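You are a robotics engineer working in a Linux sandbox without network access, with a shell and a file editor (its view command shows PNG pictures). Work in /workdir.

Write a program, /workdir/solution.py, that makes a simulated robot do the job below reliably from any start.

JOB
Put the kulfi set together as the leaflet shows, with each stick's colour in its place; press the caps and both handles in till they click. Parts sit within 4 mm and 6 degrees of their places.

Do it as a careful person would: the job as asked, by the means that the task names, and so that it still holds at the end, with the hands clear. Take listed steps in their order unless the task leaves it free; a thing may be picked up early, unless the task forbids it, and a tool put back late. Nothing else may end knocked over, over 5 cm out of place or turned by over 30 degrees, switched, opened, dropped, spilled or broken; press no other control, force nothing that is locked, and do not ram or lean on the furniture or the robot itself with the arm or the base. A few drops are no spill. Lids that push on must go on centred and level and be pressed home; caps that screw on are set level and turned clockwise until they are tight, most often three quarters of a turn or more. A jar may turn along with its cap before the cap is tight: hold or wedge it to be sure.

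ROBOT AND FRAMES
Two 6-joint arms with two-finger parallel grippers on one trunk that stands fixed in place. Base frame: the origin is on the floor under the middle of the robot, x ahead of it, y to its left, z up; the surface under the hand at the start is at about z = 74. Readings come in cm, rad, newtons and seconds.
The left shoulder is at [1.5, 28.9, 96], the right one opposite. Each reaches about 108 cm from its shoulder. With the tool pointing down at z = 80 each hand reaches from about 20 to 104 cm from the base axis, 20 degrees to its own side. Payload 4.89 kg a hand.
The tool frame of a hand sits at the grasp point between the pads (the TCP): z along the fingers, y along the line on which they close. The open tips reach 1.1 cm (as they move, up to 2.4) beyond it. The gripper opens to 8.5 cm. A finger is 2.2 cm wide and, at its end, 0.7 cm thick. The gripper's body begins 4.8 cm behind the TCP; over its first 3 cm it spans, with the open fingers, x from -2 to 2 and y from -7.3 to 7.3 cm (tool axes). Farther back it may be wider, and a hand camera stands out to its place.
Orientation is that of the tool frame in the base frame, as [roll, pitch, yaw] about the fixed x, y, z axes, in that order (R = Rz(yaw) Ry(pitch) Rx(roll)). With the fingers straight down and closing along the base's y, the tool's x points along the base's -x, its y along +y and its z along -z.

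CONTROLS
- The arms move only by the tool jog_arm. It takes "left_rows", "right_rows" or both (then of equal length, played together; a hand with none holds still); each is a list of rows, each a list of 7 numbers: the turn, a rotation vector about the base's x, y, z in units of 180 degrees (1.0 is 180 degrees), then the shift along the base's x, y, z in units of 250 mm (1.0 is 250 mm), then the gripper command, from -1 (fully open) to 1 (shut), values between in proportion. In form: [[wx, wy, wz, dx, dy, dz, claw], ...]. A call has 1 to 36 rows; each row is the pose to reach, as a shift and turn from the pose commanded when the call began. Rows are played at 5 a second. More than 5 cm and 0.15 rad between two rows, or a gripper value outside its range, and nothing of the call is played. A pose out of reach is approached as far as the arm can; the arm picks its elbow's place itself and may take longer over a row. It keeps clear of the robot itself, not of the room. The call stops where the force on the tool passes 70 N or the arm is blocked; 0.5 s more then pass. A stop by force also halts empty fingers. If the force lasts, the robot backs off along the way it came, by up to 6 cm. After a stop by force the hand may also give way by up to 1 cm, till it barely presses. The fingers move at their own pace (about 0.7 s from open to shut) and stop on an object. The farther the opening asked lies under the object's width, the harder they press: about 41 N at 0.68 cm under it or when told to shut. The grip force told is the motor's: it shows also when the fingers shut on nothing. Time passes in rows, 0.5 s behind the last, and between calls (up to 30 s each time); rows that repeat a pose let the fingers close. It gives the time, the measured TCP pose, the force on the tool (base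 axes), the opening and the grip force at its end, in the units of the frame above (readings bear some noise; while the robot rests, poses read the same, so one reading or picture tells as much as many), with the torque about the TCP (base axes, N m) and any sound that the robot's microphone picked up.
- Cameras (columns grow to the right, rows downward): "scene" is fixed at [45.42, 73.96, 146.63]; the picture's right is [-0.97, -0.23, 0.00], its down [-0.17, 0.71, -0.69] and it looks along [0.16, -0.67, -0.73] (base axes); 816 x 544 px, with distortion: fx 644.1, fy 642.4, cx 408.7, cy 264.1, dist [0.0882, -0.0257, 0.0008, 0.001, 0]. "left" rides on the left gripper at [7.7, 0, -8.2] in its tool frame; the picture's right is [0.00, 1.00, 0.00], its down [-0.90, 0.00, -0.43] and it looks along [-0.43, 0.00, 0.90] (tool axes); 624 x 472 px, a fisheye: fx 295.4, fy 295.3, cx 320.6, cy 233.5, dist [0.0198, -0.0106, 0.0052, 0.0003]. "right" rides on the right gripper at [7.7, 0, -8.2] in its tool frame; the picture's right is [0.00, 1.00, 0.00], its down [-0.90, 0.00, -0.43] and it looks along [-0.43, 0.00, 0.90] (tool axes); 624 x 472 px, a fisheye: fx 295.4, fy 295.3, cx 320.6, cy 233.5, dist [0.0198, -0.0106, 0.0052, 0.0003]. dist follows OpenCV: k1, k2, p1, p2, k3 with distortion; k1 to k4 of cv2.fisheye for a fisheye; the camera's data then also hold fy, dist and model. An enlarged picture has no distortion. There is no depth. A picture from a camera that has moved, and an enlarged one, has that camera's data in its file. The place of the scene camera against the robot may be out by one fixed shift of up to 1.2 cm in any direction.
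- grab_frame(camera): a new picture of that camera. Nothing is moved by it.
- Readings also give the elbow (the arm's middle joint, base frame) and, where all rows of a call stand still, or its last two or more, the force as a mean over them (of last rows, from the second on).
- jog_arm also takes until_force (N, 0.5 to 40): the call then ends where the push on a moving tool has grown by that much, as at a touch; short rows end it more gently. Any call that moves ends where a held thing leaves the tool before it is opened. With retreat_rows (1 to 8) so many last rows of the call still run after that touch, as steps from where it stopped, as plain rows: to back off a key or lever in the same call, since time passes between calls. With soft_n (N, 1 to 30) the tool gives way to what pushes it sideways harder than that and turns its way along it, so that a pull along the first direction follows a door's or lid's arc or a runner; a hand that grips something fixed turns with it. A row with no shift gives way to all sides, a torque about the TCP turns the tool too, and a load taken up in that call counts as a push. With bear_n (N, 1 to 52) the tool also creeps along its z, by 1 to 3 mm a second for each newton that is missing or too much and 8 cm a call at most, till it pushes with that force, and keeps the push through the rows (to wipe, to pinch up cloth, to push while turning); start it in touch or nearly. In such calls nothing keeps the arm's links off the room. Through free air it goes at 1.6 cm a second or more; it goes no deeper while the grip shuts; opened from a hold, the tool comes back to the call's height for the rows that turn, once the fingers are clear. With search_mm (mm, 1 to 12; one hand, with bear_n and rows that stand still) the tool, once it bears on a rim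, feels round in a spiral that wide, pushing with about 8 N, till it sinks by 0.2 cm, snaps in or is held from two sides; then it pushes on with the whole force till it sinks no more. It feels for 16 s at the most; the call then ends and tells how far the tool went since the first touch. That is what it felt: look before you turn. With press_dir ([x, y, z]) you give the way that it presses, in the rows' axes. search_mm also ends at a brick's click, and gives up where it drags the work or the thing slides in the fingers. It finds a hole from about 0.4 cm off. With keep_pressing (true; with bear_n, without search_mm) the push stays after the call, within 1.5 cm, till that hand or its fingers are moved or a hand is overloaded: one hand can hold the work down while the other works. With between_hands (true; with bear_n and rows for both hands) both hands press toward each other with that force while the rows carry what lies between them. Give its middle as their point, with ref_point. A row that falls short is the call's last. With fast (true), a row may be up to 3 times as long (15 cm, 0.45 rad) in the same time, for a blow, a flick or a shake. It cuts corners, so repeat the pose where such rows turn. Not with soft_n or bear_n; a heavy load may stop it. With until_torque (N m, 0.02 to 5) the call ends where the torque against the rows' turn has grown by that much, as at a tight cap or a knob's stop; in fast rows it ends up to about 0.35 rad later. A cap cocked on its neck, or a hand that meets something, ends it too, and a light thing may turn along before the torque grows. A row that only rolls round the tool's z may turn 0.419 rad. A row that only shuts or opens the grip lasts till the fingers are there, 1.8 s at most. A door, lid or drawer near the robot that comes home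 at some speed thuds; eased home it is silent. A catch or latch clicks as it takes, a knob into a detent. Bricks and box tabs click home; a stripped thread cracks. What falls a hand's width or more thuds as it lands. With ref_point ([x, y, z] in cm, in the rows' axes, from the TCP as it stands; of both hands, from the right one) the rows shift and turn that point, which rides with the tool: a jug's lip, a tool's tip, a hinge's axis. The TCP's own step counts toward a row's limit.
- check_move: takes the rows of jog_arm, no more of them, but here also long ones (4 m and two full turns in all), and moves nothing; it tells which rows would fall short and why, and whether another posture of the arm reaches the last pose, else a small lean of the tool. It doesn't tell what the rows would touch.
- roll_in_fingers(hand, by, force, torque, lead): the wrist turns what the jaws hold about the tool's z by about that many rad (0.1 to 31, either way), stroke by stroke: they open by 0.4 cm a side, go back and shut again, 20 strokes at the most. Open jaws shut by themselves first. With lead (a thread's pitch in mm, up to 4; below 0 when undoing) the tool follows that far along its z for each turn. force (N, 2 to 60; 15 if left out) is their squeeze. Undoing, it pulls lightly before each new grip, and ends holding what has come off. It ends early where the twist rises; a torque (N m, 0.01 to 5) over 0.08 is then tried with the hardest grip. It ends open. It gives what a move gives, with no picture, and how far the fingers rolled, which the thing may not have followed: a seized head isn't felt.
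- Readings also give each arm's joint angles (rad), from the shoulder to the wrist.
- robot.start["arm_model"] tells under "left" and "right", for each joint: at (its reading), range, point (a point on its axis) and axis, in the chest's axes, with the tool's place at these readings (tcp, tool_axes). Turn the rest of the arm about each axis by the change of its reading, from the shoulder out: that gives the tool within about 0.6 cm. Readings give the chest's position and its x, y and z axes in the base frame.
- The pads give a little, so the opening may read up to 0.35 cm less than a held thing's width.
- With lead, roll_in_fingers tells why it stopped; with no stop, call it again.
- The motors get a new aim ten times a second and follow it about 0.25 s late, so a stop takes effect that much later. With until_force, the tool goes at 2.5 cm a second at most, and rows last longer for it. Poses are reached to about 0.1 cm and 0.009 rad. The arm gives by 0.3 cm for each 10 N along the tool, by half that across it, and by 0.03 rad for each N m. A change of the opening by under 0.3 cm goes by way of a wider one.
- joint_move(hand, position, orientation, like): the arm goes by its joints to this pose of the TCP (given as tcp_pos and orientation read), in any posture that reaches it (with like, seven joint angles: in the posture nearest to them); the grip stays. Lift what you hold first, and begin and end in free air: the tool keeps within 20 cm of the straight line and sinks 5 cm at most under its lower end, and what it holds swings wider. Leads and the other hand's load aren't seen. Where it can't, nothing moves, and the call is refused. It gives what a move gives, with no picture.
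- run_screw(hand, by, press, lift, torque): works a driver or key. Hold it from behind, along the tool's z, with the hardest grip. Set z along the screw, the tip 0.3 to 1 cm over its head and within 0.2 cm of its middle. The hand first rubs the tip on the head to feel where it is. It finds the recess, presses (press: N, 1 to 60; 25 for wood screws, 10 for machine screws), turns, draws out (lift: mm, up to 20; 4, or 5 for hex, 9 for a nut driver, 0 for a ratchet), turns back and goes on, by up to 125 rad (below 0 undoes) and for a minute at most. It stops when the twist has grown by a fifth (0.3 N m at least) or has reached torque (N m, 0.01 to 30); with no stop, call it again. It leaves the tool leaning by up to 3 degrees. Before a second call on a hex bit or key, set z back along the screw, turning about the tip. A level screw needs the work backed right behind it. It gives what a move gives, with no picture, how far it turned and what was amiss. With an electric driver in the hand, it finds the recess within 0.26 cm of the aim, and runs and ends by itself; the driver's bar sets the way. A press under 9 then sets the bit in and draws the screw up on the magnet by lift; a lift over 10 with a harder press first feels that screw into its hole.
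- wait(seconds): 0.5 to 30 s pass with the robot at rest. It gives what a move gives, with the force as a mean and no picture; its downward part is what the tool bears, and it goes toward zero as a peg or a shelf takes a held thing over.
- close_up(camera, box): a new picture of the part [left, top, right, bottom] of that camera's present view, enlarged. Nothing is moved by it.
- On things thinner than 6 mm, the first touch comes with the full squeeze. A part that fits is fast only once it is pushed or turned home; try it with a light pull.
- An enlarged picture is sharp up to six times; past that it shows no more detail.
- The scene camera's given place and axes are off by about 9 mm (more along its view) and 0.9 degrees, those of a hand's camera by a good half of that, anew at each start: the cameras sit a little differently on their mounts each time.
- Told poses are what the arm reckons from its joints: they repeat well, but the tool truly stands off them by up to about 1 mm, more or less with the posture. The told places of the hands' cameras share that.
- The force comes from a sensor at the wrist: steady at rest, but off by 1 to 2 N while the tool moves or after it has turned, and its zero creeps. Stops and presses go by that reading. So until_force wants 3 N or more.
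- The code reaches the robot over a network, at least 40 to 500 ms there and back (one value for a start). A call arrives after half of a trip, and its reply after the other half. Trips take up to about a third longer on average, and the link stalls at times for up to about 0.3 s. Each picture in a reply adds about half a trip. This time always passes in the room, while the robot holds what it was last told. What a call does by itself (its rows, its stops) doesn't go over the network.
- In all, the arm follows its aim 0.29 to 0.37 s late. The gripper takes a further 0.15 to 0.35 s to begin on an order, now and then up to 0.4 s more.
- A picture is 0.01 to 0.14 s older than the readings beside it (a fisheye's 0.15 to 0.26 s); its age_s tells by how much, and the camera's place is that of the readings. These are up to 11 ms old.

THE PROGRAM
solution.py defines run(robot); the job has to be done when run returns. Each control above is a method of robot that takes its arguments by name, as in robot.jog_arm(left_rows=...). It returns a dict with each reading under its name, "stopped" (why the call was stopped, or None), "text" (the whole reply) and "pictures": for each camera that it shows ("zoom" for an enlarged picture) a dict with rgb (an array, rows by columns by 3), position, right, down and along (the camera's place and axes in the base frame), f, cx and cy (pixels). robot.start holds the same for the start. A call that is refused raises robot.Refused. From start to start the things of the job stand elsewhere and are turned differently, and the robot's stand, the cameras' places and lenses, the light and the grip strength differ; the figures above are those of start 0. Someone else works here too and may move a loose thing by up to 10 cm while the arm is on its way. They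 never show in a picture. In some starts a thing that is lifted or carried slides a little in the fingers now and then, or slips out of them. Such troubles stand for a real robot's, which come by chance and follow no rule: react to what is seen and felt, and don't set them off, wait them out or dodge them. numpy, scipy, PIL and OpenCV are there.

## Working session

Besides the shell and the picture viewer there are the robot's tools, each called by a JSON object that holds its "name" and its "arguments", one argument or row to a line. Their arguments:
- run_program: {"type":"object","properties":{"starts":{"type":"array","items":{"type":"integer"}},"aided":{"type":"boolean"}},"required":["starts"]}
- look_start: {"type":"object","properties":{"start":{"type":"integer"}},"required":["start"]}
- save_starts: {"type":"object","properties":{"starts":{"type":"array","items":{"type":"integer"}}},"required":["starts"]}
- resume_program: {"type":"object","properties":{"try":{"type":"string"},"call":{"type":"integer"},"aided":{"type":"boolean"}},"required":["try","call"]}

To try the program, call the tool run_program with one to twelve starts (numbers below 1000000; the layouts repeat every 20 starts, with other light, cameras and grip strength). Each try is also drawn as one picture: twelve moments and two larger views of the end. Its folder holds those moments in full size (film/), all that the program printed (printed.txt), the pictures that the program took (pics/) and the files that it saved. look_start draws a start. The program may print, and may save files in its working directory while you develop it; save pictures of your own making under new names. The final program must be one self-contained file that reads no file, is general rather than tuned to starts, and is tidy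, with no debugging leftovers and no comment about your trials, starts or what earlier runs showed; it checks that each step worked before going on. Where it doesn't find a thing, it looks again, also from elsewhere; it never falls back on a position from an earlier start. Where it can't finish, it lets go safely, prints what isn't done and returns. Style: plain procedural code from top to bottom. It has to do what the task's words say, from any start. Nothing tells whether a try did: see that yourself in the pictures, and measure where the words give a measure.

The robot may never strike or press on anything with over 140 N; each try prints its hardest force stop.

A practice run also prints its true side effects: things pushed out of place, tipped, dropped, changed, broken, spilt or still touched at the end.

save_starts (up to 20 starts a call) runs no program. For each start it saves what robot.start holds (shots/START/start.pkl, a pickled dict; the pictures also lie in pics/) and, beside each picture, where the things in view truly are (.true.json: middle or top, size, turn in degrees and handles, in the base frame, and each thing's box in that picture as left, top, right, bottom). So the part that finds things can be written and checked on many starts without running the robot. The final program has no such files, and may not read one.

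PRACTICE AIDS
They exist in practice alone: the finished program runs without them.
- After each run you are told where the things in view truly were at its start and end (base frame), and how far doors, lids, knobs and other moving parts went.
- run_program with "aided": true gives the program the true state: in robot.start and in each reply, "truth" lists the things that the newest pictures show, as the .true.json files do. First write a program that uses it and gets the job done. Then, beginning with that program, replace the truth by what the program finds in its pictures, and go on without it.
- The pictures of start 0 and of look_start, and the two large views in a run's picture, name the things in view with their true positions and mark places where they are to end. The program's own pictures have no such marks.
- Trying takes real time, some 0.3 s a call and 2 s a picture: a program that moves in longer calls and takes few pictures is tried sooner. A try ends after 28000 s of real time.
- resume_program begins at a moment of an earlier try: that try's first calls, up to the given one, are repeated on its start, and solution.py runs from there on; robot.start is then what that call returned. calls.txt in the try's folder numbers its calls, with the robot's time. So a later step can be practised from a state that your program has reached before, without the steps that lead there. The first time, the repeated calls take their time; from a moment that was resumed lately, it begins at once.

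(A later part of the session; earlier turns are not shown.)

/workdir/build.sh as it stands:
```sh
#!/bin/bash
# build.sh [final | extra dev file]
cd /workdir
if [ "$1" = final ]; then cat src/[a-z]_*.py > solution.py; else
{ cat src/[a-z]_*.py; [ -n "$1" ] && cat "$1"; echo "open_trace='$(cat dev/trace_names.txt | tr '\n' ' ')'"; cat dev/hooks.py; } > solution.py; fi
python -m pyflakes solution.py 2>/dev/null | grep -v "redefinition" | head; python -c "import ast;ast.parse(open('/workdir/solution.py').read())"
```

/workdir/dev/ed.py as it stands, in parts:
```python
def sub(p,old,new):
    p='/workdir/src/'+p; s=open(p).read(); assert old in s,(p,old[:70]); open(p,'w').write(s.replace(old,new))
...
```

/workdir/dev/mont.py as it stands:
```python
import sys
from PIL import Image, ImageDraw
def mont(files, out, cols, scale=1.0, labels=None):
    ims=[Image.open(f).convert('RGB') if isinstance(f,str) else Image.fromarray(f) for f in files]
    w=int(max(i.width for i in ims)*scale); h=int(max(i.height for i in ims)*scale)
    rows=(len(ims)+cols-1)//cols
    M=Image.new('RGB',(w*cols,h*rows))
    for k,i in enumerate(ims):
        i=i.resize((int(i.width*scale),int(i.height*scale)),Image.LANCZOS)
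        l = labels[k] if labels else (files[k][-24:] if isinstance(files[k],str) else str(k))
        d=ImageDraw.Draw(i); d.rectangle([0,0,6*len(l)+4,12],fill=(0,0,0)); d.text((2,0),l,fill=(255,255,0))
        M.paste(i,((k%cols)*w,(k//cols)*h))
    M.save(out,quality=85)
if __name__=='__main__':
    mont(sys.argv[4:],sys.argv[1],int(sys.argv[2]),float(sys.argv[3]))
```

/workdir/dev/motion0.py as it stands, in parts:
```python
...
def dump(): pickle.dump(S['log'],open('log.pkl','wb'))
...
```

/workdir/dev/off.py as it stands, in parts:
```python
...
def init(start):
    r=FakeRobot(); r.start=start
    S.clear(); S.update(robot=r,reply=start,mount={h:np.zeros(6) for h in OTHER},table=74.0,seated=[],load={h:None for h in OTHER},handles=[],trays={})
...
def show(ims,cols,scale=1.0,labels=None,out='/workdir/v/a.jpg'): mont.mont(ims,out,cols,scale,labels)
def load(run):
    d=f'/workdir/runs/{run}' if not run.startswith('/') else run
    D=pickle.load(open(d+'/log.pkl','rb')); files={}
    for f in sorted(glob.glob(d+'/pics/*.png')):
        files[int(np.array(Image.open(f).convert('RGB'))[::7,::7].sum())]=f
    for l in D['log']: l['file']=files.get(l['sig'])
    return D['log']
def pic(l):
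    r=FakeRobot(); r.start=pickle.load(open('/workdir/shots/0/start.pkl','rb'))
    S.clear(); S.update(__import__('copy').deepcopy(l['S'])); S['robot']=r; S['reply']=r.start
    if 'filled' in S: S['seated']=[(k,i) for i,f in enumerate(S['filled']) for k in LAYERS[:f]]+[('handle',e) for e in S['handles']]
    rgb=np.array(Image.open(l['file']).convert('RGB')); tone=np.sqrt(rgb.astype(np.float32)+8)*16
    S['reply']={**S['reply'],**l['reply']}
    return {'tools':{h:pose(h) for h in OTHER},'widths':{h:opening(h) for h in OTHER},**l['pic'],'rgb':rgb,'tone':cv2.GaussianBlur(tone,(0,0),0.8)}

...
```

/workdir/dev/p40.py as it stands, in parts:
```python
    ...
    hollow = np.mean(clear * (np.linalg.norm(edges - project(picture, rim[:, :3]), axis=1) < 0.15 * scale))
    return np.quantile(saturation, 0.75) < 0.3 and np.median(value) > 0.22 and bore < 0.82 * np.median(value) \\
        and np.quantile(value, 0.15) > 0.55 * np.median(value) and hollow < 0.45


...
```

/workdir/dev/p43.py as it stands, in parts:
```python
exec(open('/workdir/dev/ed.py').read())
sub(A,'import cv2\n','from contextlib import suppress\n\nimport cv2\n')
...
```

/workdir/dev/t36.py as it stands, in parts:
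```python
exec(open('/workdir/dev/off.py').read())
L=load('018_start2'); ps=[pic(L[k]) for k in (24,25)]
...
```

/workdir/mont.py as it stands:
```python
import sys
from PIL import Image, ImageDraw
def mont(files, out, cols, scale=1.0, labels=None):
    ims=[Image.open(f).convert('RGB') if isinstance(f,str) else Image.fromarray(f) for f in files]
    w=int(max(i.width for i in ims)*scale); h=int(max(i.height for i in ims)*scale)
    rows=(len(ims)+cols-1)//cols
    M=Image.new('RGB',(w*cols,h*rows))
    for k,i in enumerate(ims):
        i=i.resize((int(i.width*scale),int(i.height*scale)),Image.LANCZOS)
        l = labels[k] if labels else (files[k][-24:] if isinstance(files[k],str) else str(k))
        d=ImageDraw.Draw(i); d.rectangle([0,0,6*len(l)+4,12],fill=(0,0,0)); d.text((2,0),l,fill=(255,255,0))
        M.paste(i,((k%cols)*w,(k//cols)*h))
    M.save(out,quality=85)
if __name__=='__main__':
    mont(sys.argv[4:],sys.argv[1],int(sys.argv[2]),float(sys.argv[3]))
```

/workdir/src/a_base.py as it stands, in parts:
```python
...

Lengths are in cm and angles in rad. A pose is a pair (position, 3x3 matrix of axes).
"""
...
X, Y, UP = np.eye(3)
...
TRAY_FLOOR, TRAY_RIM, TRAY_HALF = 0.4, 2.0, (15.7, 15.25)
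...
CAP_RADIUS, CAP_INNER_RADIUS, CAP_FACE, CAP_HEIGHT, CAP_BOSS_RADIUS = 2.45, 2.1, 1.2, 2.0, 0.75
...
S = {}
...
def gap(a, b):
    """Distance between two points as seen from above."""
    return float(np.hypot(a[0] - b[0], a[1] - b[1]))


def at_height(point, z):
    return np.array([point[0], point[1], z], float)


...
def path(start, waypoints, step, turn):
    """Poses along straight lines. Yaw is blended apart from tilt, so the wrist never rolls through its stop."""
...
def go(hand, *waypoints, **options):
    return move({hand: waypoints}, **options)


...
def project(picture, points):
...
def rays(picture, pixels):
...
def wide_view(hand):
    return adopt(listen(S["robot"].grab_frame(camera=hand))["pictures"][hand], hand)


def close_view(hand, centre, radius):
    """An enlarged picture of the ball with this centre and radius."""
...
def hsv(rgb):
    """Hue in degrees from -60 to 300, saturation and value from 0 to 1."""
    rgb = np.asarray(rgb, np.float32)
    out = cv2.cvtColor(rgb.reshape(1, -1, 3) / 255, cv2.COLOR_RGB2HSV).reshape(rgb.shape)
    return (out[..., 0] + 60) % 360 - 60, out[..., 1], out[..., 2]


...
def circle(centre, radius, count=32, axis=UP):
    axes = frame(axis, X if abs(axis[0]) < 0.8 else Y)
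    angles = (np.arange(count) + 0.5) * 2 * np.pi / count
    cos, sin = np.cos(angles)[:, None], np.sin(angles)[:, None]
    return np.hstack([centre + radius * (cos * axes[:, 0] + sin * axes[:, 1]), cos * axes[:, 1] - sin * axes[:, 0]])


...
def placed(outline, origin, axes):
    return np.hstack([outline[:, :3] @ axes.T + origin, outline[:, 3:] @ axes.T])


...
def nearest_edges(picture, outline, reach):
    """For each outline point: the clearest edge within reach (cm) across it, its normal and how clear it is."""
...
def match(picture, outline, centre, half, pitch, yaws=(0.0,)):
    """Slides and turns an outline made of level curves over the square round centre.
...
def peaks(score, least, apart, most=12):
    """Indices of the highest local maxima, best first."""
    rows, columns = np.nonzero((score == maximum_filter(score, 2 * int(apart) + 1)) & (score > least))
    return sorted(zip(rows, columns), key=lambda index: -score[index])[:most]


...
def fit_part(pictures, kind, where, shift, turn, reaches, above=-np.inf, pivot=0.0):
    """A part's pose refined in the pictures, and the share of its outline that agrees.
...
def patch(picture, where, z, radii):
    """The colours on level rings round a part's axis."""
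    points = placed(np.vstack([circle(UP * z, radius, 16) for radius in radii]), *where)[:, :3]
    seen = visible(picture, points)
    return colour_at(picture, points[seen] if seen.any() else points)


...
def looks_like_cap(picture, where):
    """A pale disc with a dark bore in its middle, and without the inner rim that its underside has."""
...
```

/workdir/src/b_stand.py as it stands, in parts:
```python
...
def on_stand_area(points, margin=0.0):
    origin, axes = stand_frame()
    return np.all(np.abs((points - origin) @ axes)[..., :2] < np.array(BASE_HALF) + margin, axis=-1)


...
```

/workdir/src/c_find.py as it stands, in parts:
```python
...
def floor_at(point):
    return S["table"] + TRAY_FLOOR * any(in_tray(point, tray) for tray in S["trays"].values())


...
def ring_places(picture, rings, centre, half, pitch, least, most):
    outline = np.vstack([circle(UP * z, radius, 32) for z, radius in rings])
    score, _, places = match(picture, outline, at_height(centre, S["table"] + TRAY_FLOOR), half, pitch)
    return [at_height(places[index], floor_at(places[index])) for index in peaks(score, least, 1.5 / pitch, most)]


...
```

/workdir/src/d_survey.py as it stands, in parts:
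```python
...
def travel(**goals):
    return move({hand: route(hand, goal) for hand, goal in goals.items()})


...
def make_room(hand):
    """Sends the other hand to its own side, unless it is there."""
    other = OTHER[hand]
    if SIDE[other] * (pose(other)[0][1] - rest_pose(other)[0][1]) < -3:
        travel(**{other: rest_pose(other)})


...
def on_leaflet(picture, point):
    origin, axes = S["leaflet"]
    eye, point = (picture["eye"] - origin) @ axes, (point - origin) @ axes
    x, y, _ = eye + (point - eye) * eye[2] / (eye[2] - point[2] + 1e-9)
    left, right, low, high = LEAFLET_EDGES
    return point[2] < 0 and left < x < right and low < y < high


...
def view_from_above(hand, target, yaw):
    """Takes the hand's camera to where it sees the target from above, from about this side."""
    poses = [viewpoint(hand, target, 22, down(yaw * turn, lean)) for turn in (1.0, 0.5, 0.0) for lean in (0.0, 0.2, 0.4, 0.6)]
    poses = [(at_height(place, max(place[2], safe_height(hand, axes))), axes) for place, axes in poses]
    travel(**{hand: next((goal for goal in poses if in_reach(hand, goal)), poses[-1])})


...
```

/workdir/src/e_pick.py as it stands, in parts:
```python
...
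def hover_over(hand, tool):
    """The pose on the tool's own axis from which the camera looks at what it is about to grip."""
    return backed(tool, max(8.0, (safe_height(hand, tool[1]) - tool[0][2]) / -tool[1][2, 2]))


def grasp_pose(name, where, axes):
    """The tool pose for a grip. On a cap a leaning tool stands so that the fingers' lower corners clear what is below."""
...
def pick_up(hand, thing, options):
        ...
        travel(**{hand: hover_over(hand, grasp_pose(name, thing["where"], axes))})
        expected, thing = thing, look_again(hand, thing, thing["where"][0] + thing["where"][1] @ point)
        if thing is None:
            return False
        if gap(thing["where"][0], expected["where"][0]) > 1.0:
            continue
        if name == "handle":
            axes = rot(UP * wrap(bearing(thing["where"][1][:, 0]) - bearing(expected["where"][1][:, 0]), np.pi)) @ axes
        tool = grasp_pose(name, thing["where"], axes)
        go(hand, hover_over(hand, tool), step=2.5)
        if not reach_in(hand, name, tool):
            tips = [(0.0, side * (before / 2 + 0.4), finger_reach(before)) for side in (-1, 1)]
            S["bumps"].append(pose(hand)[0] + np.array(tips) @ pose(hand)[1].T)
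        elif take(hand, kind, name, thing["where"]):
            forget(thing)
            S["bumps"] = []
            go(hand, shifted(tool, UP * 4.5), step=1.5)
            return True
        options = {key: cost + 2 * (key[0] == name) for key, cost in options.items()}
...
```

View /workdir/v/a.jpg

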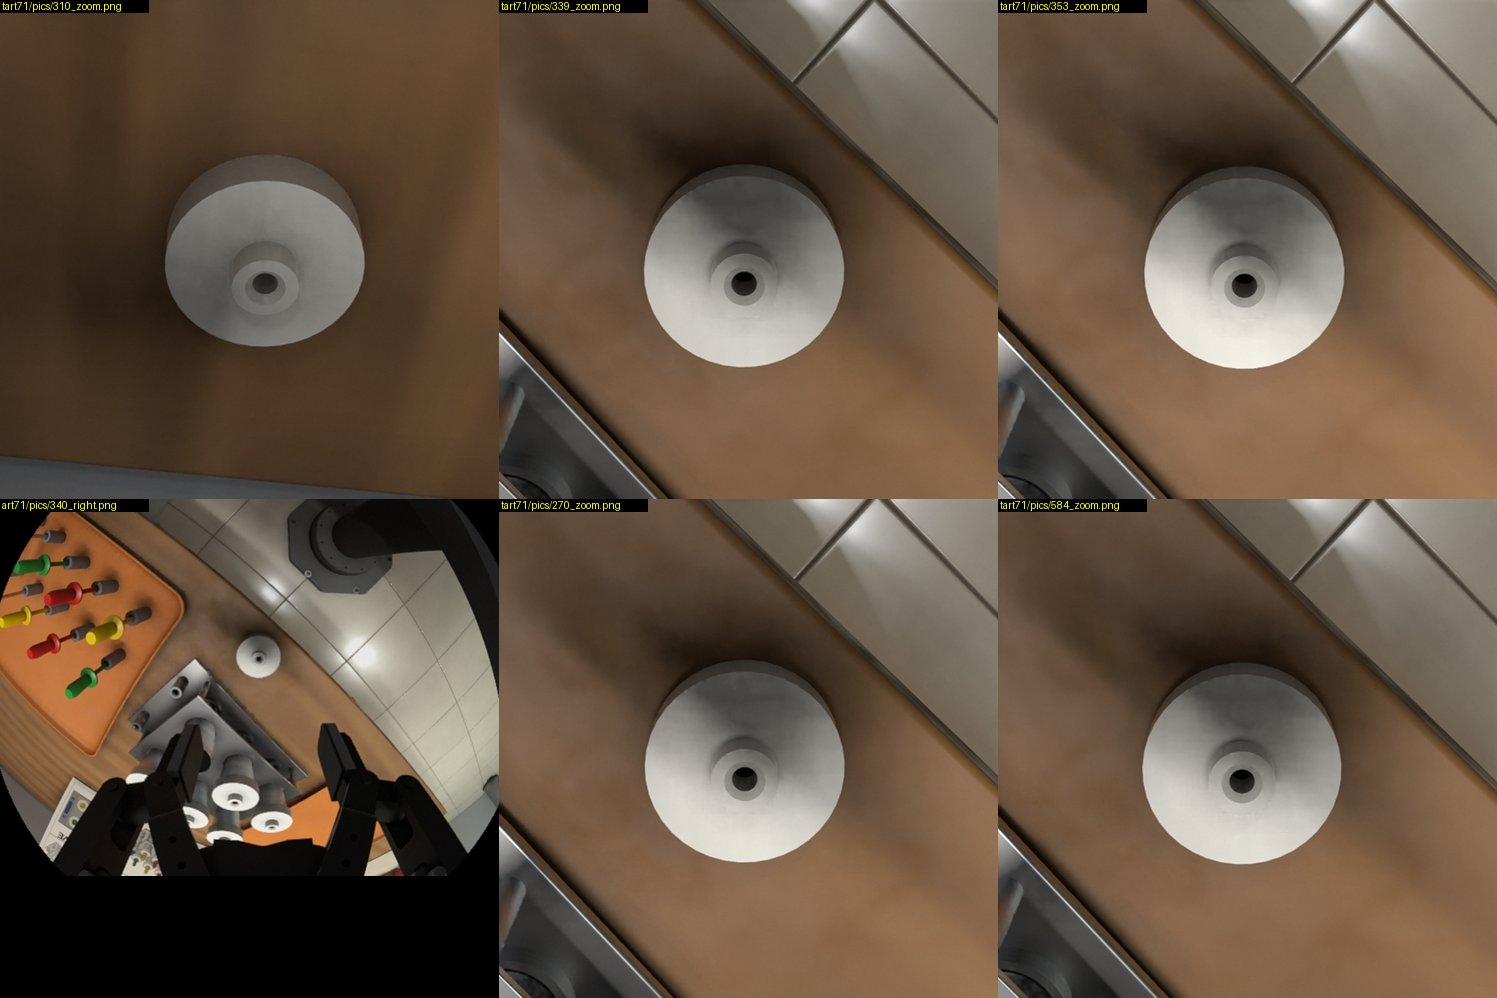

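```bash
cd /workdir && ls runs/026_start63/pics/*.png | sed 's/.*\///' | tr '\n' ' ' | cut -c600-1000; echo; python dev/mont.py v/a.jpg 3 0.8 runs/026_start63/pics/{297_zoom,298_right,383_zoom,384_right,397_zoom,300_zoom}.png
```

```text
3_zoom.png 174_zoom.png 182_zoom.png 183_zoom.png 191_zoom.png 193_zoom.png 202_zoom.png 211_zoom.png 212_zoom.png 220_zoom.png 222_zoom.png 231_zoom.png 239_zoom.png 240_zoom.png 248_zoom.png 250_zoom.png 259_zoom.png 268_zoom.png 269_zoom.png 277_zoom.png 279_zoom.png 286_zoom.png 287_zoom.png 295_zoom.png 297_zoom.png 298_right.png 300_zoom.png 308_zoom.png 309_zoom.png 316_zoom.png 318_zoom.png
```

View /workdir/v/a.jpg

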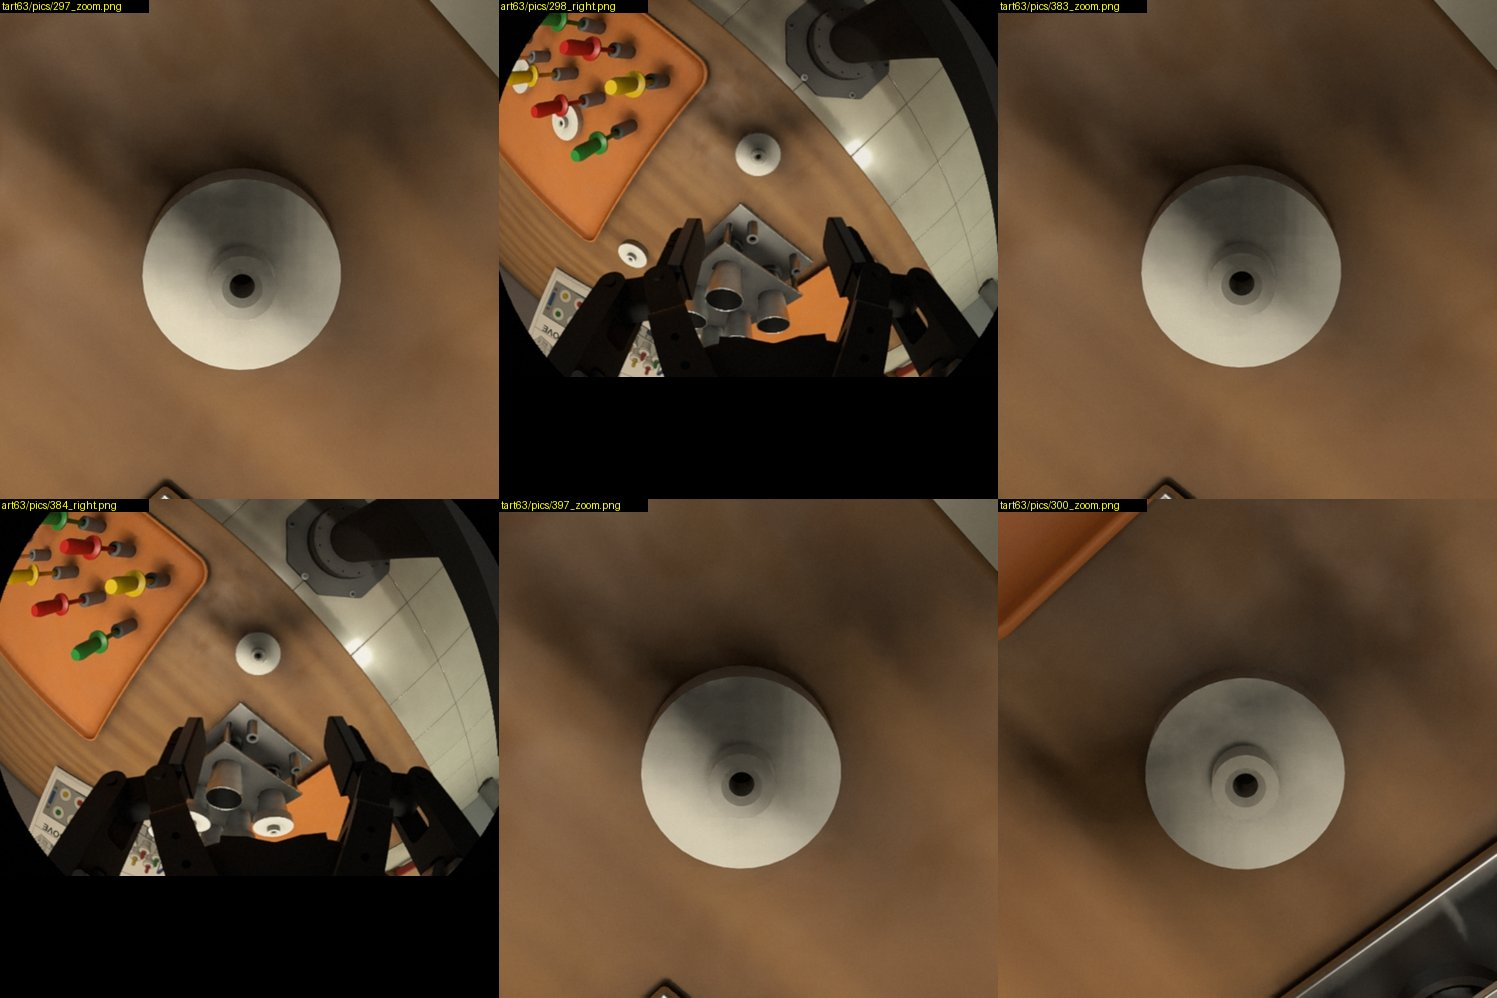

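```bash
cd /workdir && cat > dev/raw.py <<'E'
exec(open('/workdir/dev/off.py').read())
START=pickle.load(open('/workdir/shots/0/start.pkl','rb'))
def rawpic(f):
    """a picture of a plain run, with its told camera; no gripper masks"""
    j=json.load(open(f[:-4]+'.json')); rgb=np.array(Image.open(f).convert('RGB'))
    tone=cv2.GaussianBlur(np.sqrt(rgb.astype(np.float32)+8)*16,(0,0),0.8)
    ax=Rotation.from_matrix(np.column_stack([j['right'],j['down'],j['along']])).as_matrix()
    return {**j,'rgb':rgb,'tone':tone,'eye':np.array(j['position'],float),'axes':ax,'tools':{},'widths':{},'hand':'right'}
def cap_features(picture,where):
    _, saturation, value = hsv(patch(picture, where, CAP_FACE, (1.5, 2.0)))
    bore = hsv(patch(picture, where, 1.8, (0.0, 0.12)))[2].min()
    rim = placed(circle(UP * CAP_FACE, CAP_INNER_RADIUS), *where)
    edges, _, clear, scale = nearest_edges(picture, rim, 0.15)
    hollow = np.mean(clear * (np.linalg.norm(edges - project(picture, rim[:, :3]), axis=1) < 0.15 * scale))
    m=np.median(value)
    return np.array([np.quantile(saturation,0.75),m,bore/m,np.quantile(value,0.15)/m,hollow])
E
cat > dev/t42.py <<'E'
exec(open('/workdir/dev/raw.py').read())
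init(START)
ims=[];labs=[]
for d in sorted(glob.glob('/workdir/runs/026_start*')):
    fs=sorted(glob.glob(d+'/pics/*.png')); n=0
    for a,b in zip(fs,fs[1:]):
        ka,kb=int(os.path.basename(a)[:3]),int(os.path.basename(b)[:3])
        if a.endswith('zoom.png') and not b.endswith('zoom.png') and kb==ka+1:
            n+=1
            if n>3: break
            p=rawpic(a); way=rays(p,[[312,312]])[0]; c=p['eye']+way*(75-p['eye'][2])/way[2]
            out=''
            for place in ring_places(p,[(CAP_FACE,CAP_RADIUS)],c,3,0.25,0.35,1):
                where,share=fit_part([p],'cap',(place,np.eye(3)),(0.4,0.4,0.4),(0,0,0),(0.3,0.2,0.1))
                out=f'{share:.2f} {cap_features(p,where)}'
            print(d[-2:],ka,c.round(1),out); ims.append(a); labs.append(f'{d[-2:]} {ka}')
show(ims,7,0.34,labs)
E
python dev/t42.py
```

```text
62 279 [43.6 -6.1 75. ] 0.79 [0.02  0.557 0.    0.544 0.001]
62 326 [ 68.3 -25.6  75. ] 
63 297 [40.9 -7.5 75. ] 0.79 [0.181 0.58  0.024 0.48  0.023]
63 383 [40.9 -7.5 75. ] 0.77 [0.186 0.541 0.015 0.48  0.009]
63 397 [40.9 -7.5 75. ] 0.78 [0.182 0.549 0.021 0.468 0.01 ]
67 306 [ 71.7 -55.9  75. ] 0.73 [0.099 0.479 0.254 0.858 0.046]
71 142 [56.3 14.  75. ] 0.15 [0.513 0.64  0.425 0.908 0.158]
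71 270 [42.8 -7.4 75. ] 0.79 [0.067 0.666 0.015 0.494 0.005]
71 310 [ 60.5 -56.1  75. ] 0.87 [0.063 0.467 0.278 0.774 0.   ]
```

View /workdir/v/a.jpg

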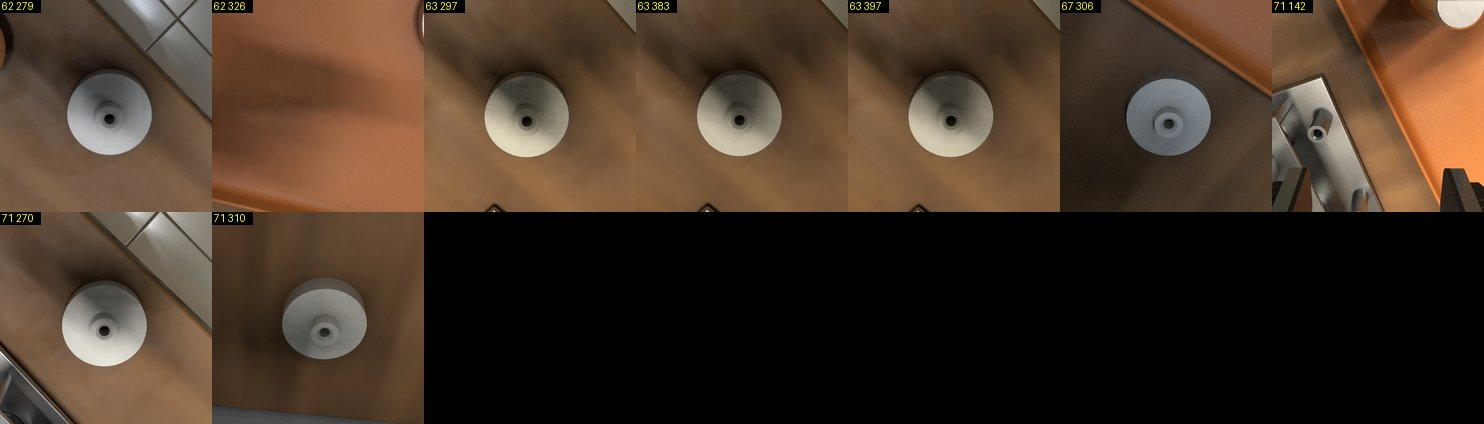

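```bash
cd /workdir && cat > dev/t43.py <<'E'
exec(open('/workdir/dev/raw.py').read())
init(START)
for f,c in (('67/pics/306',(71.9,-56.8)),('71/pics/310',(60.7,-56.2))):
    p=rawpic(f'/workdir/runs/026_start{f}_zoom.png'); print(p['eye'],p['axes'][:,2])
    for dz in (-0.6,-0.3,0,0.3,0.6):
        S['table']=74+dz
        for place in ring_places(p,[(CAP_FACE,CAP_RADIUS)],np.array([*c,74]),2.5,0.25,0.35,20):
            where,share=fit_part([p],'cap',(place,np.eye(3)),(0.4,0.4,0),(0,0,0),(0.3,0.2,0.1))
            print(dz,place,where[0],round(share,2),cap_features(p,where),looks_like_cap(p,where))
E
python dev/t43.py; ls runs | tr '\n' ' ' | cut -c1-1500
```

```text
[ 65.97 -47.3   98.04] [ 0.306 -0.474 -0.825]
-0.6 [ 72.4  -56.55  73.4 ] [ 72.374 -56.494  73.4  ] 0.32 [0.097 0.482 0.057 0.849 0.051] True
-0.3 [ 72.4 -56.3  73.7] [ 72.323 -56.394  73.7  ] 0.39 [0.104 0.474 0.062 0.858 0.044] True
0 [ 72.15 -56.3   74.  ] [ 72.215 -56.334  74.   ] 0.38 [0.1   0.479 0.036 0.836 0.059] True
0.3 [ 72.15 -56.05  74.3 ] [ 72.168 -56.235  74.3  ] 0.43 [0.101 0.477 0.049 0.85  0.044] True
0.6 [ 72.15 -56.05  74.6 ] [ 72.104 -56.153  74.6  ] 0.54 [0.1   0.482 0.224 0.845 0.054] True
[ 58.03 -41.77  96.76] [ 0.1   -0.673 -0.733]
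-0.6 [ 60.95 -56.45  73.4 ] [ 60.941 -56.831  73.4  ] 0.83 [0.064 0.463 0.276 0.784 0.   ] True
-0.3 [ 60.95 -56.2   73.7 ] [ 60.948 -56.254  73.7  ] 0.16 [0.063 0.483 0.328 0.811 0.359] True
0 [ 60.95 -56.2   74.  ] [ 60.875 -56.479  74.   ] 0.7 [0.064 0.474 0.282 0.754 0.   ] True
0.3 [ 60.95 -55.95  74.3 ] [ 60.829 -56.247  74.3  ] 0.41 [0.063 0.473 0.278 0.76  0.   ] True
0.6 [ 60.7 -55.7  74.6] [ 60.783 -56.008  74.6  ] 0.43 [0.064 0.475 0.267 0.758 0.   ] True
002_start0 003_start0 004_start0 005_start0 006_start0 007_start1 007_start4 007_start7 008_start0 008_start1 008_start4 009_start0 009_start1 009_start4 009_start7 010_start0 010_start1 010_start17 010_start2 010_start4 010_start7 011_start0 011_start2 011_start9 012_start0 012_start17 012_start2 012_start4 012_start9 013_start10 013_start11 013_start12 013_start13 013_start14 013_start15 013_start16 013_start3 013_start5 013_start6 013_start8 013_start9 014_start0 015_start0 016_start11 016_start14 016_start15 016_start30 016_start37 016_start38 016_start39 016_start6 017_start0 017_start1 017_start2 017_start4 018_start0 018_start1 018_start2 018_start3 018_start4 018_start5 019_start10 019_start12 019_start13 019_start7 019_start8 019_start9 020_start20 020_start21 020_start22 020_start23 020_start24 020_start25 020_start26 020_start27 020_start28 020_start29 020_start32 020_start33 021_start26 022_start26 023_start26 024_start41 024_start44 024_start46 024_start49 024_start54 024_start55 024_start56 024_start58 025_start54 026_start60 026_start61 026_start62 026_start63 026_start64 026_start65 026_start66 026_start67 026_start68 026_start69 026_start70 026_start71 
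```

```bash
cd /workdir && nproc && cat dev/hooks.py | head -60 && cat dev/ed.py && python - <<'E'
exec(open('/workdir/dev/off.py').read())
L=load('020_start27')
print(L[0].keys())
for k,l in enumerate(L[:40]): print(k,l.get('name'),l.get('args',''),l['pic'].get('model'),l['pic']['hand'],len(l['S']['things']),len(l['S']['seated']))
E
```

```text
2


import pickle as _pk, copy as _cp, time as _tm, traceback as _tb, inspect as _in
np.set_printoptions(precision=2, suppress=True, linewidth=170)
_LOG = []; _OUT = []; _CALLS = [0]
def _t(): return '[%.0f #%d]' % (S['reply']['time_s'], _CALLS[0])
def log(*a):
    _OUT.append(_t() + ' ' + ' '.join(map(str, a))); open('trace.txt', 'a').write(_OUT[-1] + '\n')
def _state(): return {k: _cp.deepcopy(v) for k, v in S.items() if k not in ('robot', 'reply', 'lens')}
_adopt = adopt
def adopt(picture, hand):
    p = _adopt(picture, hand)
    who = [f.function for f in _in.stack()[1:5]]
    _LOG.append(dict(pic={k: v for k, v in p.items() if k not in ('rgb', 'tone')}, S=_state(), who=who, time=S['reply']['time_s'], call=_CALLS[0],
                     reply={k: v for k, v in S['reply'].items() if k not in ('pictures', 'text', 'arm_model')}, sig=int(p['rgb'][::7, ::7].sum())))
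    p['n'] = len(_LOG) - 1
    return p
_jog = jog
def jog(**a):
    r = _jog(**a)
    extra = [l for l in r['text'].split('\n') if not l.startswith(('left_', 'right_', 'chest', 'time_s', 'left joints', 'right joints', 'truth'))]
    extra = [e for e in extra if not any(w in e for w in ('as much as was asked', 'so far'))]
    h = 'right' if 'right_rows' in a else 'left'
    if extra or r['stopped']: log('JOG', h, r[h + '_tcp_pos'], 'F', r[h + '_ft_force'], 'o', r[h + '_opening'], [e[:220] for e in extra])
    return r
def _short(v):
        if 'rgb' in v: return '<pic %s>' % v.get('n')
        return '{' + ' '.join(_short(x) for k, x in v.items() if k != 'merit') + '}'
    if isinstance(v, np.ndarray) and v.shape == (3, 3): return 'z%s' % np.round(v[:, 2], 3).tolist()
    if isinstance(v, np.ndarray): return str(np.round(v, 3 if abs(v).max() < 2 else 2).tolist()) if v.size < 11 else 'arr'
    if isinstance(v, (list, tuple)): return '(' + ' '.join(map(_short, v)) + ')'
    if isinstance(v, (float, np.floating)): return '%.2f' % v
    return str(v)
def _trace(name):
    f = globals()[name]
    def g(*a, **k):
        try: r = f(*a, **k)
        except RuntimeError as e:
            log(name, 'RAISED', str(e)[:150]); raise
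        more = _short(S['load'][a[0]]) if name in ('measure_hold', 'take') else _short(S['stand']) if name == 'track_stand' else \
            [(t['kind'][0] + (t.get('colour') or ' ')[0], *t['where'][0][:2].round(1).tolist()) for t in S['things']] if name == 'survey' else _short(S['things'][-1]) if name == 'look_for' and r else ''
        log(name, _short(a), '->', _short(r), more); return r
    globals()[name] = g
for _n in open_trace.split():
    if _n in globals(): _trace(_n)
class _Count:
    def __init__(self, robot): self._r = robot; self.start = robot.start; self.Refused = robot.Refused
    def __getattr__(self, name):
        f = getattr(self._r, name)
        def g(**k):
            _CALLS[0] += 1
            return f(**k)
        return g
_run = run
def run(robot):
    t0 = _tm.time(); c0 = _tm.process_time()
    try: _run(_Count(robot))
    except Exception: print('CRASH', _tb.format_exc()[-900:])
    _pk.dump(dict(log=_LOG, S=_state(), arm=robot.start.get('arm_model')), open('log.pkl', 'wb'))
def sub(p,old,new):
    p='/workdir/src/'+p; s=open(p).read(); assert old in s,(p,old[:70]); open(p,'w').write(s.replace(old,new))
def between(p,a,b,new):
    p='/workdir/src/'+p; s=open(p).read(); i=s.index(a); j=s.index(b,i) if b else len(s); open(p,'w').write(s[:i]+new+s[j:])
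A,B,C,D,E,F='a_base.py','b_stand.py','c_find.py','d_survey.py','e_pick.py','f_place.py'
dict_keys(['pic', 'S', 'who', 'time', 'call', 'reply', 'sig', 'file'])
0 None  fisheye left 0 0
1 None  None left 0 0
2 None  None left 0 0
3 None  None left 0 0
4 None  None left 0 0
5 None  None right 0 0
6 None  None right 0 0
7 None  None right 0 0
8 None  None right 0 0
9 None  None right 0 0
10 None  None right 0 0
11 None  fisheye right 0 0
12 None  fisheye right 0 0
13 None  fisheye right 0 0
14 None  fisheye right 0 0
15 None  fisheye right 0 0
16 None  fisheye left 14 0
17 None  fisheye left 14 0
18 None  fisheye left 14 0
19 None  None left 19 0
20 None  None right 19 0
21 None  None right 19 0
22 None  None right 19 0
23 None  None right 19 0
24 None  None left 18 1
25 None  None right 18 1
26 None  None right 18 1
27 None  None right 18 1
28 None  None right 18 1
29 None  None left 17 2
30 None  None right 17 2
31 None  None right 17 2
32 None  None right 17 2
33 None  None right 17 2
34 None  None left 16 3
35 None  None right 16 3
36 None  None right 16 3
37 None  None right 16 3
38 None  None right 16 3
39 None  None left 15 4
```

```bash
cd /workdir && cp -r src src_bak5 && python - <<'E'
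exec(open('/workdir/dev/ed.py').read())
sub(C,'''    outline = np.vstack([circle(UP * z, radius, 32) for z, radius in rings])
    score, _, places = match(picture, outline, at_height(centre, S["table"] + TRAY_FLOOR), half, pitch)
    return [at_height(places[index], floor_at(places[index])) for index in peaks(score, least, 1.5 / pitch, most)]
''','''    """The places on the table or a tray over which these level rings (height, radius) show."""
    outline = np.vstack([circle(UP * z, radius, 32) for z, radius in rings])
    score, _, places = match(picture, outline, at_height(centre, S["table"] + TRAY_FLOOR), half, pitch)
    found = [places[index] for index in peaks(score, least, 1.5 / pitch, most)]
    sights = [place + UP * rings[0][0] - picture["eye"] for place in found]
    return [place + sight * (floor_at(place) - place[2]) / sight[2] for place, sight in zip(found, sights)]
''')
E
cat > dev/t44.py <<'E'
exec(open('/workdir/dev/raw.py').read())
rows=[]
runs=sorted(os.path.basename(d) for d in glob.glob('/workdir/runs/02[04]_start*'))[int(sys.argv[1])::2]
for run in runs:
    L=load(run)
    after=next(l for l in L if l['pic']['hand']=='left' and len(l['S']['things'])>5)
    caps=[t['where'][0] for t in after['S']['things'] if t['kind']=='cap']
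    for k,l in enumerate(L):
        if not l['file'] or l['pic']['hand']!='right': continue
        survey_='overview' in l['who'] and not l['S']['seated']
        close='look_again' in l['who'] and len(l['S']['seated'])//6==1 and l['pic'].get('model') is None
        if not(survey_ or close): continue
        p=pic(l)
        if survey_:
            S['trays']=after['S']['trays']; centre,half=p['eye']+X*10,36
        else:
            way=rays(p,[[312,312]])[0]; centre,half=p['eye']+way*(75-p['eye'][2])/way[2],3.5
        for place in ring_places(p,[(CAP_FACE,CAP_RADIUS)],centre,half,0.25,0.35,20):
            where,share=fit_part([p],'cap',(place,np.eye(3)),(0.4,0.4,0),(0,0,0),(0.3,0.2,0.1))
            w2,s2=fit_part([p],'cap',(place,np.eye(3)),(0.4,0.4,0),(0,0,0),(0.45,0.3,0.2,0.1))
            if on_stand_area(where[0]) or on_leaflet(p,where[0]): continue
            rows.append((run,k,close,min(gap(c,where[0]) for c in caps),share,s2,*cap_features(p,where),*where[0],*project(p,where[0]+UP)[0],l['file']))
pickle.dump(rows,open(f'/tmp/t44_{sys.argv[1]}.pkl','wb'))
E
export OMP_NUM_THREADS=1; (python dev/t44.py 0 & python dev/t44.py 1; wait) 2>&1 | tail
cat > dev/t45.py <<'E'
import pickle,numpy as np
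np.set_printoptions(precision=2,suppress=True,linewidth=170)
R=[r for k in (0,1) for r in pickle.load(open(f'/tmp/t44_{k}.pkl','rb'))]
A=np.array([r[2:16] for r in R],float)
print('cols share s2 sat val bore even hollow')
for name,m in (('close',A[:,0]==1),('wide true',(A[:,0]==0)&(A[:,1]<1)&(A[:,2]>0.35)),('wide false',(A[:,0]==0)&(A[:,1]>=1)&(A[:,2]>0.35))):
    print(name,m.sum())
    if m.any(): print(np.quantile(A[m][:,2:9],[0,0.02,0.1,0.5,0.9,0.98,1],axis=0))
for r,a in zip(R,A):
    if (a[0]==0 and a[1]>=1 and a[2]>0.33 and a[4]<0.4) or (a[0]==1 and min(a[2],a[3])<0.55): print(r[0],r[1],a[:12])
E
python dev/t45.py
```

```text
cols share s2 sat val bore even hollow
close 158
[[0.   0.   0.01 0.18 0.   0.5  0.  ]
 [0.01 0.02 0.01 0.28 0.   0.53 0.  ]
 [0.05 0.06 0.02 0.43 0.02 0.71 0.  ]
 [0.79 0.79 0.07 0.6  0.07 0.84 0.01]
 [0.84 0.84 0.48 0.74 1.   0.94 0.08]
 [0.85 0.85 0.55 0.83 1.05 0.96 0.14]
 [0.87 0.87 0.65 0.92 1.18 0.98 0.42]]
wide true 682
[[0.39 0.39 0.   0.41 0.03 0.47 0.  ]
 [0.6  0.6  0.   0.52 0.09 0.89 0.  ]
 [0.68 0.68 0.01 0.62 0.15 0.94 0.  ]
 [0.77 0.77 0.04 0.84 0.31 0.97 0.  ]
 [0.86 0.86 0.14 0.97 0.51 0.99 0.01]
 [0.93 0.93 0.18 1.   0.62 1.   0.02]
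 [0.99 0.99 0.2  1.   0.77 1.   0.09]]
wide false 7
[[0.36 0.36 0.03 0.41 0.59 0.49 0.  ]
 [0.36 0.36 0.04 0.44 0.59 0.5  0.  ]
 [0.36 0.37 0.06 0.52 0.59 0.55 0.02]
 [0.46 0.46 0.16 0.65 0.63 0.64 0.03]
 [0.48 0.54 0.42 0.74 0.72 0.66 0.08]
 [0.48 0.61 0.63 0.77 0.74 0.68 0.09]
 [0.48 0.62 0.68 0.78 0.74 0.69 0.09]]
020_start20 15 [  0.     1.47   0.47   0.47   0.24   0.65   0.7    0.69   0.03  62.06 -37.16  74.33]
020_start20 53 [  1.     4.73   0.11   0.07   0.48   0.49   0.99   0.94   0.07  78.02 -32.16  73.93]
020_start22 15 [  0.     1.04   0.46   0.45   0.16   0.59   0.7    0.64   0.03  67.84 -33.81  74.39]
020_start22 57 [  1.     4.66   0.07   0.06   0.65   0.47   1.03   0.92   0.11  71.47 -38.13  74.39]
020_start24 15 [  0.     1.16   0.46   0.46   0.24   0.7    0.59   0.49   0.    66.48 -22.15  74.43]
020_start24 61 [  1.     3.15   0.05   0.05   0.51   0.53   0.94   0.9    0.    55.42 -20.12  74.43]
020_start24 69 [  1.     4.93   0.03   0.03   0.49   0.6    1.     0.96   0.05  63.84 -19.31  74.43]
020_start24 70 [  1.     4.55   0.01   0.01   0.5    0.6    1.01   0.98   0.04  64.14 -19.55  74.43]
020_start26 15 [  0.     1.01   0.36   0.36   0.11   0.72   0.63   0.59   0.06  69.56 -31.77  74.47]
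020_start28 15 [  0.     1.21   0.48   0.48   0.08   0.63   0.59   0.59   0.03  76.   -36.9   74.39]
020_start28 66 [  1.     1.79   0.04   0.06   0.6    0.46   0.87   0.8    0.09  77.39 -39.56  74.39]
020_start28 66 [  1.     3.5    0.01   0.     0.52   0.59   1.     0.93   0.    73.11 -38.93  74.39]
020_start28 72 [  1.     5.54   0.03   0.03   0.48   0.18   0.87   0.88   0.04  64.26 -46.21  73.99]
020_start32 49 [  1.     4.82   0.07   0.07   0.41   0.36   1.04   0.92   0.14  82.92 -38.41  74.04]
024_start56 49 [  1.     4.92   0.06   0.07   0.54   0.72   1.03   0.96   0.14  86.26 -27.92  74.36]
020_start23 58 [ 1.    3.2   0.02  0.02  0.41  0.43  1.04  0.8   0.01 64.17 -8.05 73.95]
020_start23 59 [ 1.    3.34  0.03  0.05  0.43  0.41  1.18  0.93  0.03 64.58 -7.51 73.95]
020_start23 59 [ 1.    4.34  0.08  0.08  0.46  0.41  1.06  0.86  0.04 69.71 -7.37 73.95]
020_start23 59 [  1.     3.48   0.04   0.05   0.51   0.25   0.59   0.82   0.04  69.57 -11.85  73.95]
020_start23 61 [  1.    10.82   0.02   0.02   0.52   0.27   1.05   0.78   0.    76.51 -14.31  73.95]
020_start25 53 [  1.     4.71   0.05   0.07   0.46   0.35   1.06   0.91   0.2   77.55 -37.49  73.9 ]
020_start25 62 [ 1.    1.75  0.    0.    0.47  0.31  0.78  0.92  0.02 47.1   7.46 73.9 ]
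020_start29 20 [  0.     1.04   0.37   0.62   0.03   0.78   0.74   0.65   0.03  93.28 -30.61  73.92]
020_start29 64 [  1.     3.4    0.05   0.06   0.47   0.26   0.8    0.64   0.09  69.06 -10.05  73.92]
020_start29 68 [  1.     4.91   0.03   0.03   0.51   0.68   1.     0.96   0.    78.05 -35.64  74.32]
020_start29 68 [  1.     4.87   0.03   0.03   0.55   0.65   1.01   0.87   0.    71.45 -35.96  74.32]
020_start33 53 [  1.     4.67   0.01   0.04   0.54   0.92   1.03   0.95   0.17  72.33 -20.69  74.44]
024_start44 53 [  1.     4.69   0.02   0.04   0.46   0.38   0.96   0.92   0.06  80.03 -38.55  73.97]
024_start44 64 [  1.     3.07   0.06   0.07   0.56   0.61   0.93   0.84   0.02  55.13 -20.43  74.37]
024_start44 75 [  1.     6.37   0.05   0.07   0.46   0.38   1.02   0.94   0.06  56.38 -49.86  73.97]
024_start44 79 [  1.     4.81   0.03   0.03   0.54   0.65   1.02   0.92   0.09  63.76 -19.31  74.37]
024_start55 49 [  1.     4.42   0.06   0.13   0.49   0.41   1.     0.9    0.42  82.7  -38.83  73.95]
024_start58 61 [  1.     4.77   0.14   0.13   0.35   0.52   1.     0.92   0.1   82.65 -28.94  73.95]
024_start58 61 [  1.     4.78   0.06   0.07   0.39   0.4    1.04   0.94   0.14  82.95 -35.62  73.95]
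024_start58 73 [  1.     4.85   0.07   0.09   0.35   0.5    1.     0.97   0.02  83.14 -39.14  73.95]
```

```bash
cd /workdir && python - <<'E'
import pickle,numpy as np
np.set_printoptions(precision=2,suppress=True,linewidth=170)
R=[r for k in (0,1) for r in pickle.load(open(f'/tmp/t44_{k}.pkl','rb'))]
A=np.array([r[2:16] for r in R],float); m=(A[:,0]==1)&(A[:,2]>0.3)
print(m.sum()); print(np.quantile(A[m][:,2:9],[0,0.02,0.1,0.5,0.9,0.98,1],axis=0))
E
for s in 62 65; do echo == $s; ls runs/026_start$s/pics/*.png | sed 's/.*\///; s/_zoom.png/z/; s/_right.png/R/; s/_left.png/L/' | tr '\n' ' '; echo; done; grep -n "look_again" -A22 src/e_pick.py | sed -n 1,24p
```

```text
129
[[0.7  0.7  0.01 0.4  0.   0.5  0.  ]
 [0.72 0.72 0.01 0.43 0.   0.52 0.  ]
 [0.75 0.75 0.01 0.49 0.01 0.7  0.  ]
 [0.8  0.8  0.05 0.61 0.04 0.83 0.  ]
 [0.84 0.84 0.13 0.75 0.26 0.92 0.06]
 [0.85 0.85 0.18 0.83 0.32 0.96 0.08]
 [0.87 0.87 0.21 0.85 0.34 0.97 0.13]]
== 62
000L 000R 000_scene.png 002z 005z 007z 010z 014z 016z 019z 021z 024z 025z 027R 030R 032R 034R 037R 040R 042R 044R 047R 050R 053R 055R 057R 060R 063R 066L 068L 070L 073z 083z 093z 094z 103z 105z 116z 125z 126z 135z 137z 146z 156z 157z 165z 167z 176z 185z 186z 194z 196z 211z 212z 214z 215z 218L 220L 223z 231z 240z 241z 249z 251z 260z 269z 270z 277z 279z 280R 288z 289z 297z 299z 306z 307z 315z 317z 326z 327R 329z 338z 339z 347z 349z 356z 364z 365z 372z 374z 382z 383z 390z 392z 400z 401z 408z 410z 418z 419z 421z 428z 430z 437z 438z 440z 448z 450z 457z 458z 460z 468z 470z 477z 478z 480z 487z 490z 497z 498z 500z 507z 509z 517z 518z 520z 527z 529z 536z 537z 539z 547z 549R 551R 553R 555R 557R 559z 566z 567z 569z 577z 579z 581z 582z 584z 585z 586z 
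== 65
000L 000R 000_scene.png 002z 005z 007z 010z 014z 016z 019z 021z 024z 025z 027R 030R 032R 034R 037R 040L 042L 044L 047z 062z 063z 065z 066z 070L 072L 075z 085z 096z 097z 105z 108z 118z 127z 128z 137z 139z 148z 158z 159z 167z 169z 181z 182z 185z 186z 189L 191L 193z 202z 211z 212z 220z 222z 231z 240z 241z 249z 251z 260z 268z 269z 277z 279z 287z 288z 295z 297z 305z 306z 314z 316z 323z 324z 332z 334z 341z 342z 350z 352z 359z 360z 368z 370z 377z 378z 386z 388z 395z 396z 398z 406z 408z 415z 416z 419z 426z 428z 435z 436z 438z 446z 448z 455z 456z 458z 466z 468z 475z 476z 478z 485z 487z 495z 496z 498z 505z 507z 515z 516z 518z 526z 528z 530z 537z 538z 540z 548z 550z 552z 553z 
153:def look_again(hand, thing, middle):
154-    """The thing as it is seen from close by, where it was or near there; None if it has gone."""
155-    kind, place = thing["kind"], thing["where"][0]
156-    forget(thing)
157-    if thing.get("stray"):
158-        where, share = fit_part([close_view(hand, middle, 7.0)], kind, thing["where"], (0.1, 0.1, 0.1), (0.02, 0.02, 0),
159-                                (0.3, 0.2, 0.1), pivot=MIDDLE[kind])
160-        S["things"] += [{**thing, "where": where}] * (share > 0.3)
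161-        return S["things"][-1] if share > 0.3 else None
162-    for half in (2.5, 12.0):
163-        picture = close_view(hand, middle, 6.0) if half < 5 else wide_view(hand)
164-        found = [new for new in find_things(picture, kind, place, half) if new.get("colour") == thing.get("colour")
165-                 and all(gap(old["where"][0], new["where"][0]) > 2 for old in S["things"] if old["kind"] == kind)]
166-        if found:
167-            new = min(found, key=lambda new: gap(new["where"][0], place))
168-            remember([new], picture)
169-            return new
170-    return None
171-
172-
173-def pick_up(hand, thing, options):
174-    """Takes a part from where it stands and lifts it; returns whether it is held."""
175-    kind, S["bumps"] = thing["kind"], []
--
```

```bash
cd /workdir && python - <<'E'
exec(open('/workdir/dev/ed.py').read())
sub(A,'''    return np.quantile(saturation, 0.75) < 0.3 and np.median(value) > 0.22 and bore < 0.82 * np.median(value) \\
        and np.quantile(value, 0.15) > 0.55 * np.median(value) and hollow < 0.45
''','''    return np.quantile(saturation, 0.75) < 0.32 and np.median(value) > 0.15 and bore < 0.82 * np.median(value) and hollow < 0.45
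''')
sub(E,'''    """The thing as it is seen from close by, where it was or near there; None if it has gone."""''',
'''    """The thing as it is seen from close by or else from two sides, where it was or near there; None if it has gone."""''')
sub(E,'''    for half in (2.5, 12.0):
        picture = close_view(hand, middle, 6.0) if half < 5 else wide_view(hand)
''','''    for half, yaw in ((2.5, None), (12.0, None), (2.5, -0.7), (2.5, 0.7)):
        if yaw is not None:
            make_room(hand)
            view_from_above(hand, middle, yaw)
        picture = close_view(hand, middle, 6.0) if half < 5 else wide_view(hand)
''')
sub(E,'''        tool = grasp_pose(name, thing["where"], axes)
        go(hand, hover_over(hand, tool), step=2.5)
''','''        tool = grasp_pose(name, thing["where"], axes)
        travel(**{hand: hover_over(hand, tool)})
''')
E
./build.sh && python dev/mont.py v/a.jpg 3 0.8 runs/026_start65/pics/{047_zoom,070_left,075_zoom}.png runs/026_start62/pics/{027_right,030_right,549_right}.png; sed -n 36,56p runs/026_start65/calls.txt | tr '\n' ';'
```

```text
36 63.9 s grab_frame;37 67.4 s jog_arm;38 67.7 s close_up;39 69.2 s jog_arm;40 70.7 s jog_arm;41 74.1 s jog_arm;42 76.0 s jog_arm;43 77.8 s jog_arm;44 78.7 s jog_arm;45 80.1 s jog_arm;46 81.8 s joint_move;47 84.5 s joint_move;48 87.5 s jog_arm;49 87.8 s close_up;50 88.3 s close_up;51 91.4 s jog_arm;52 91.7 s close_up;53 92.2 s close_up;54 95.7 s jog_arm;55 97.7 s jog_arm;56 97.9 s grab_frame;
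```

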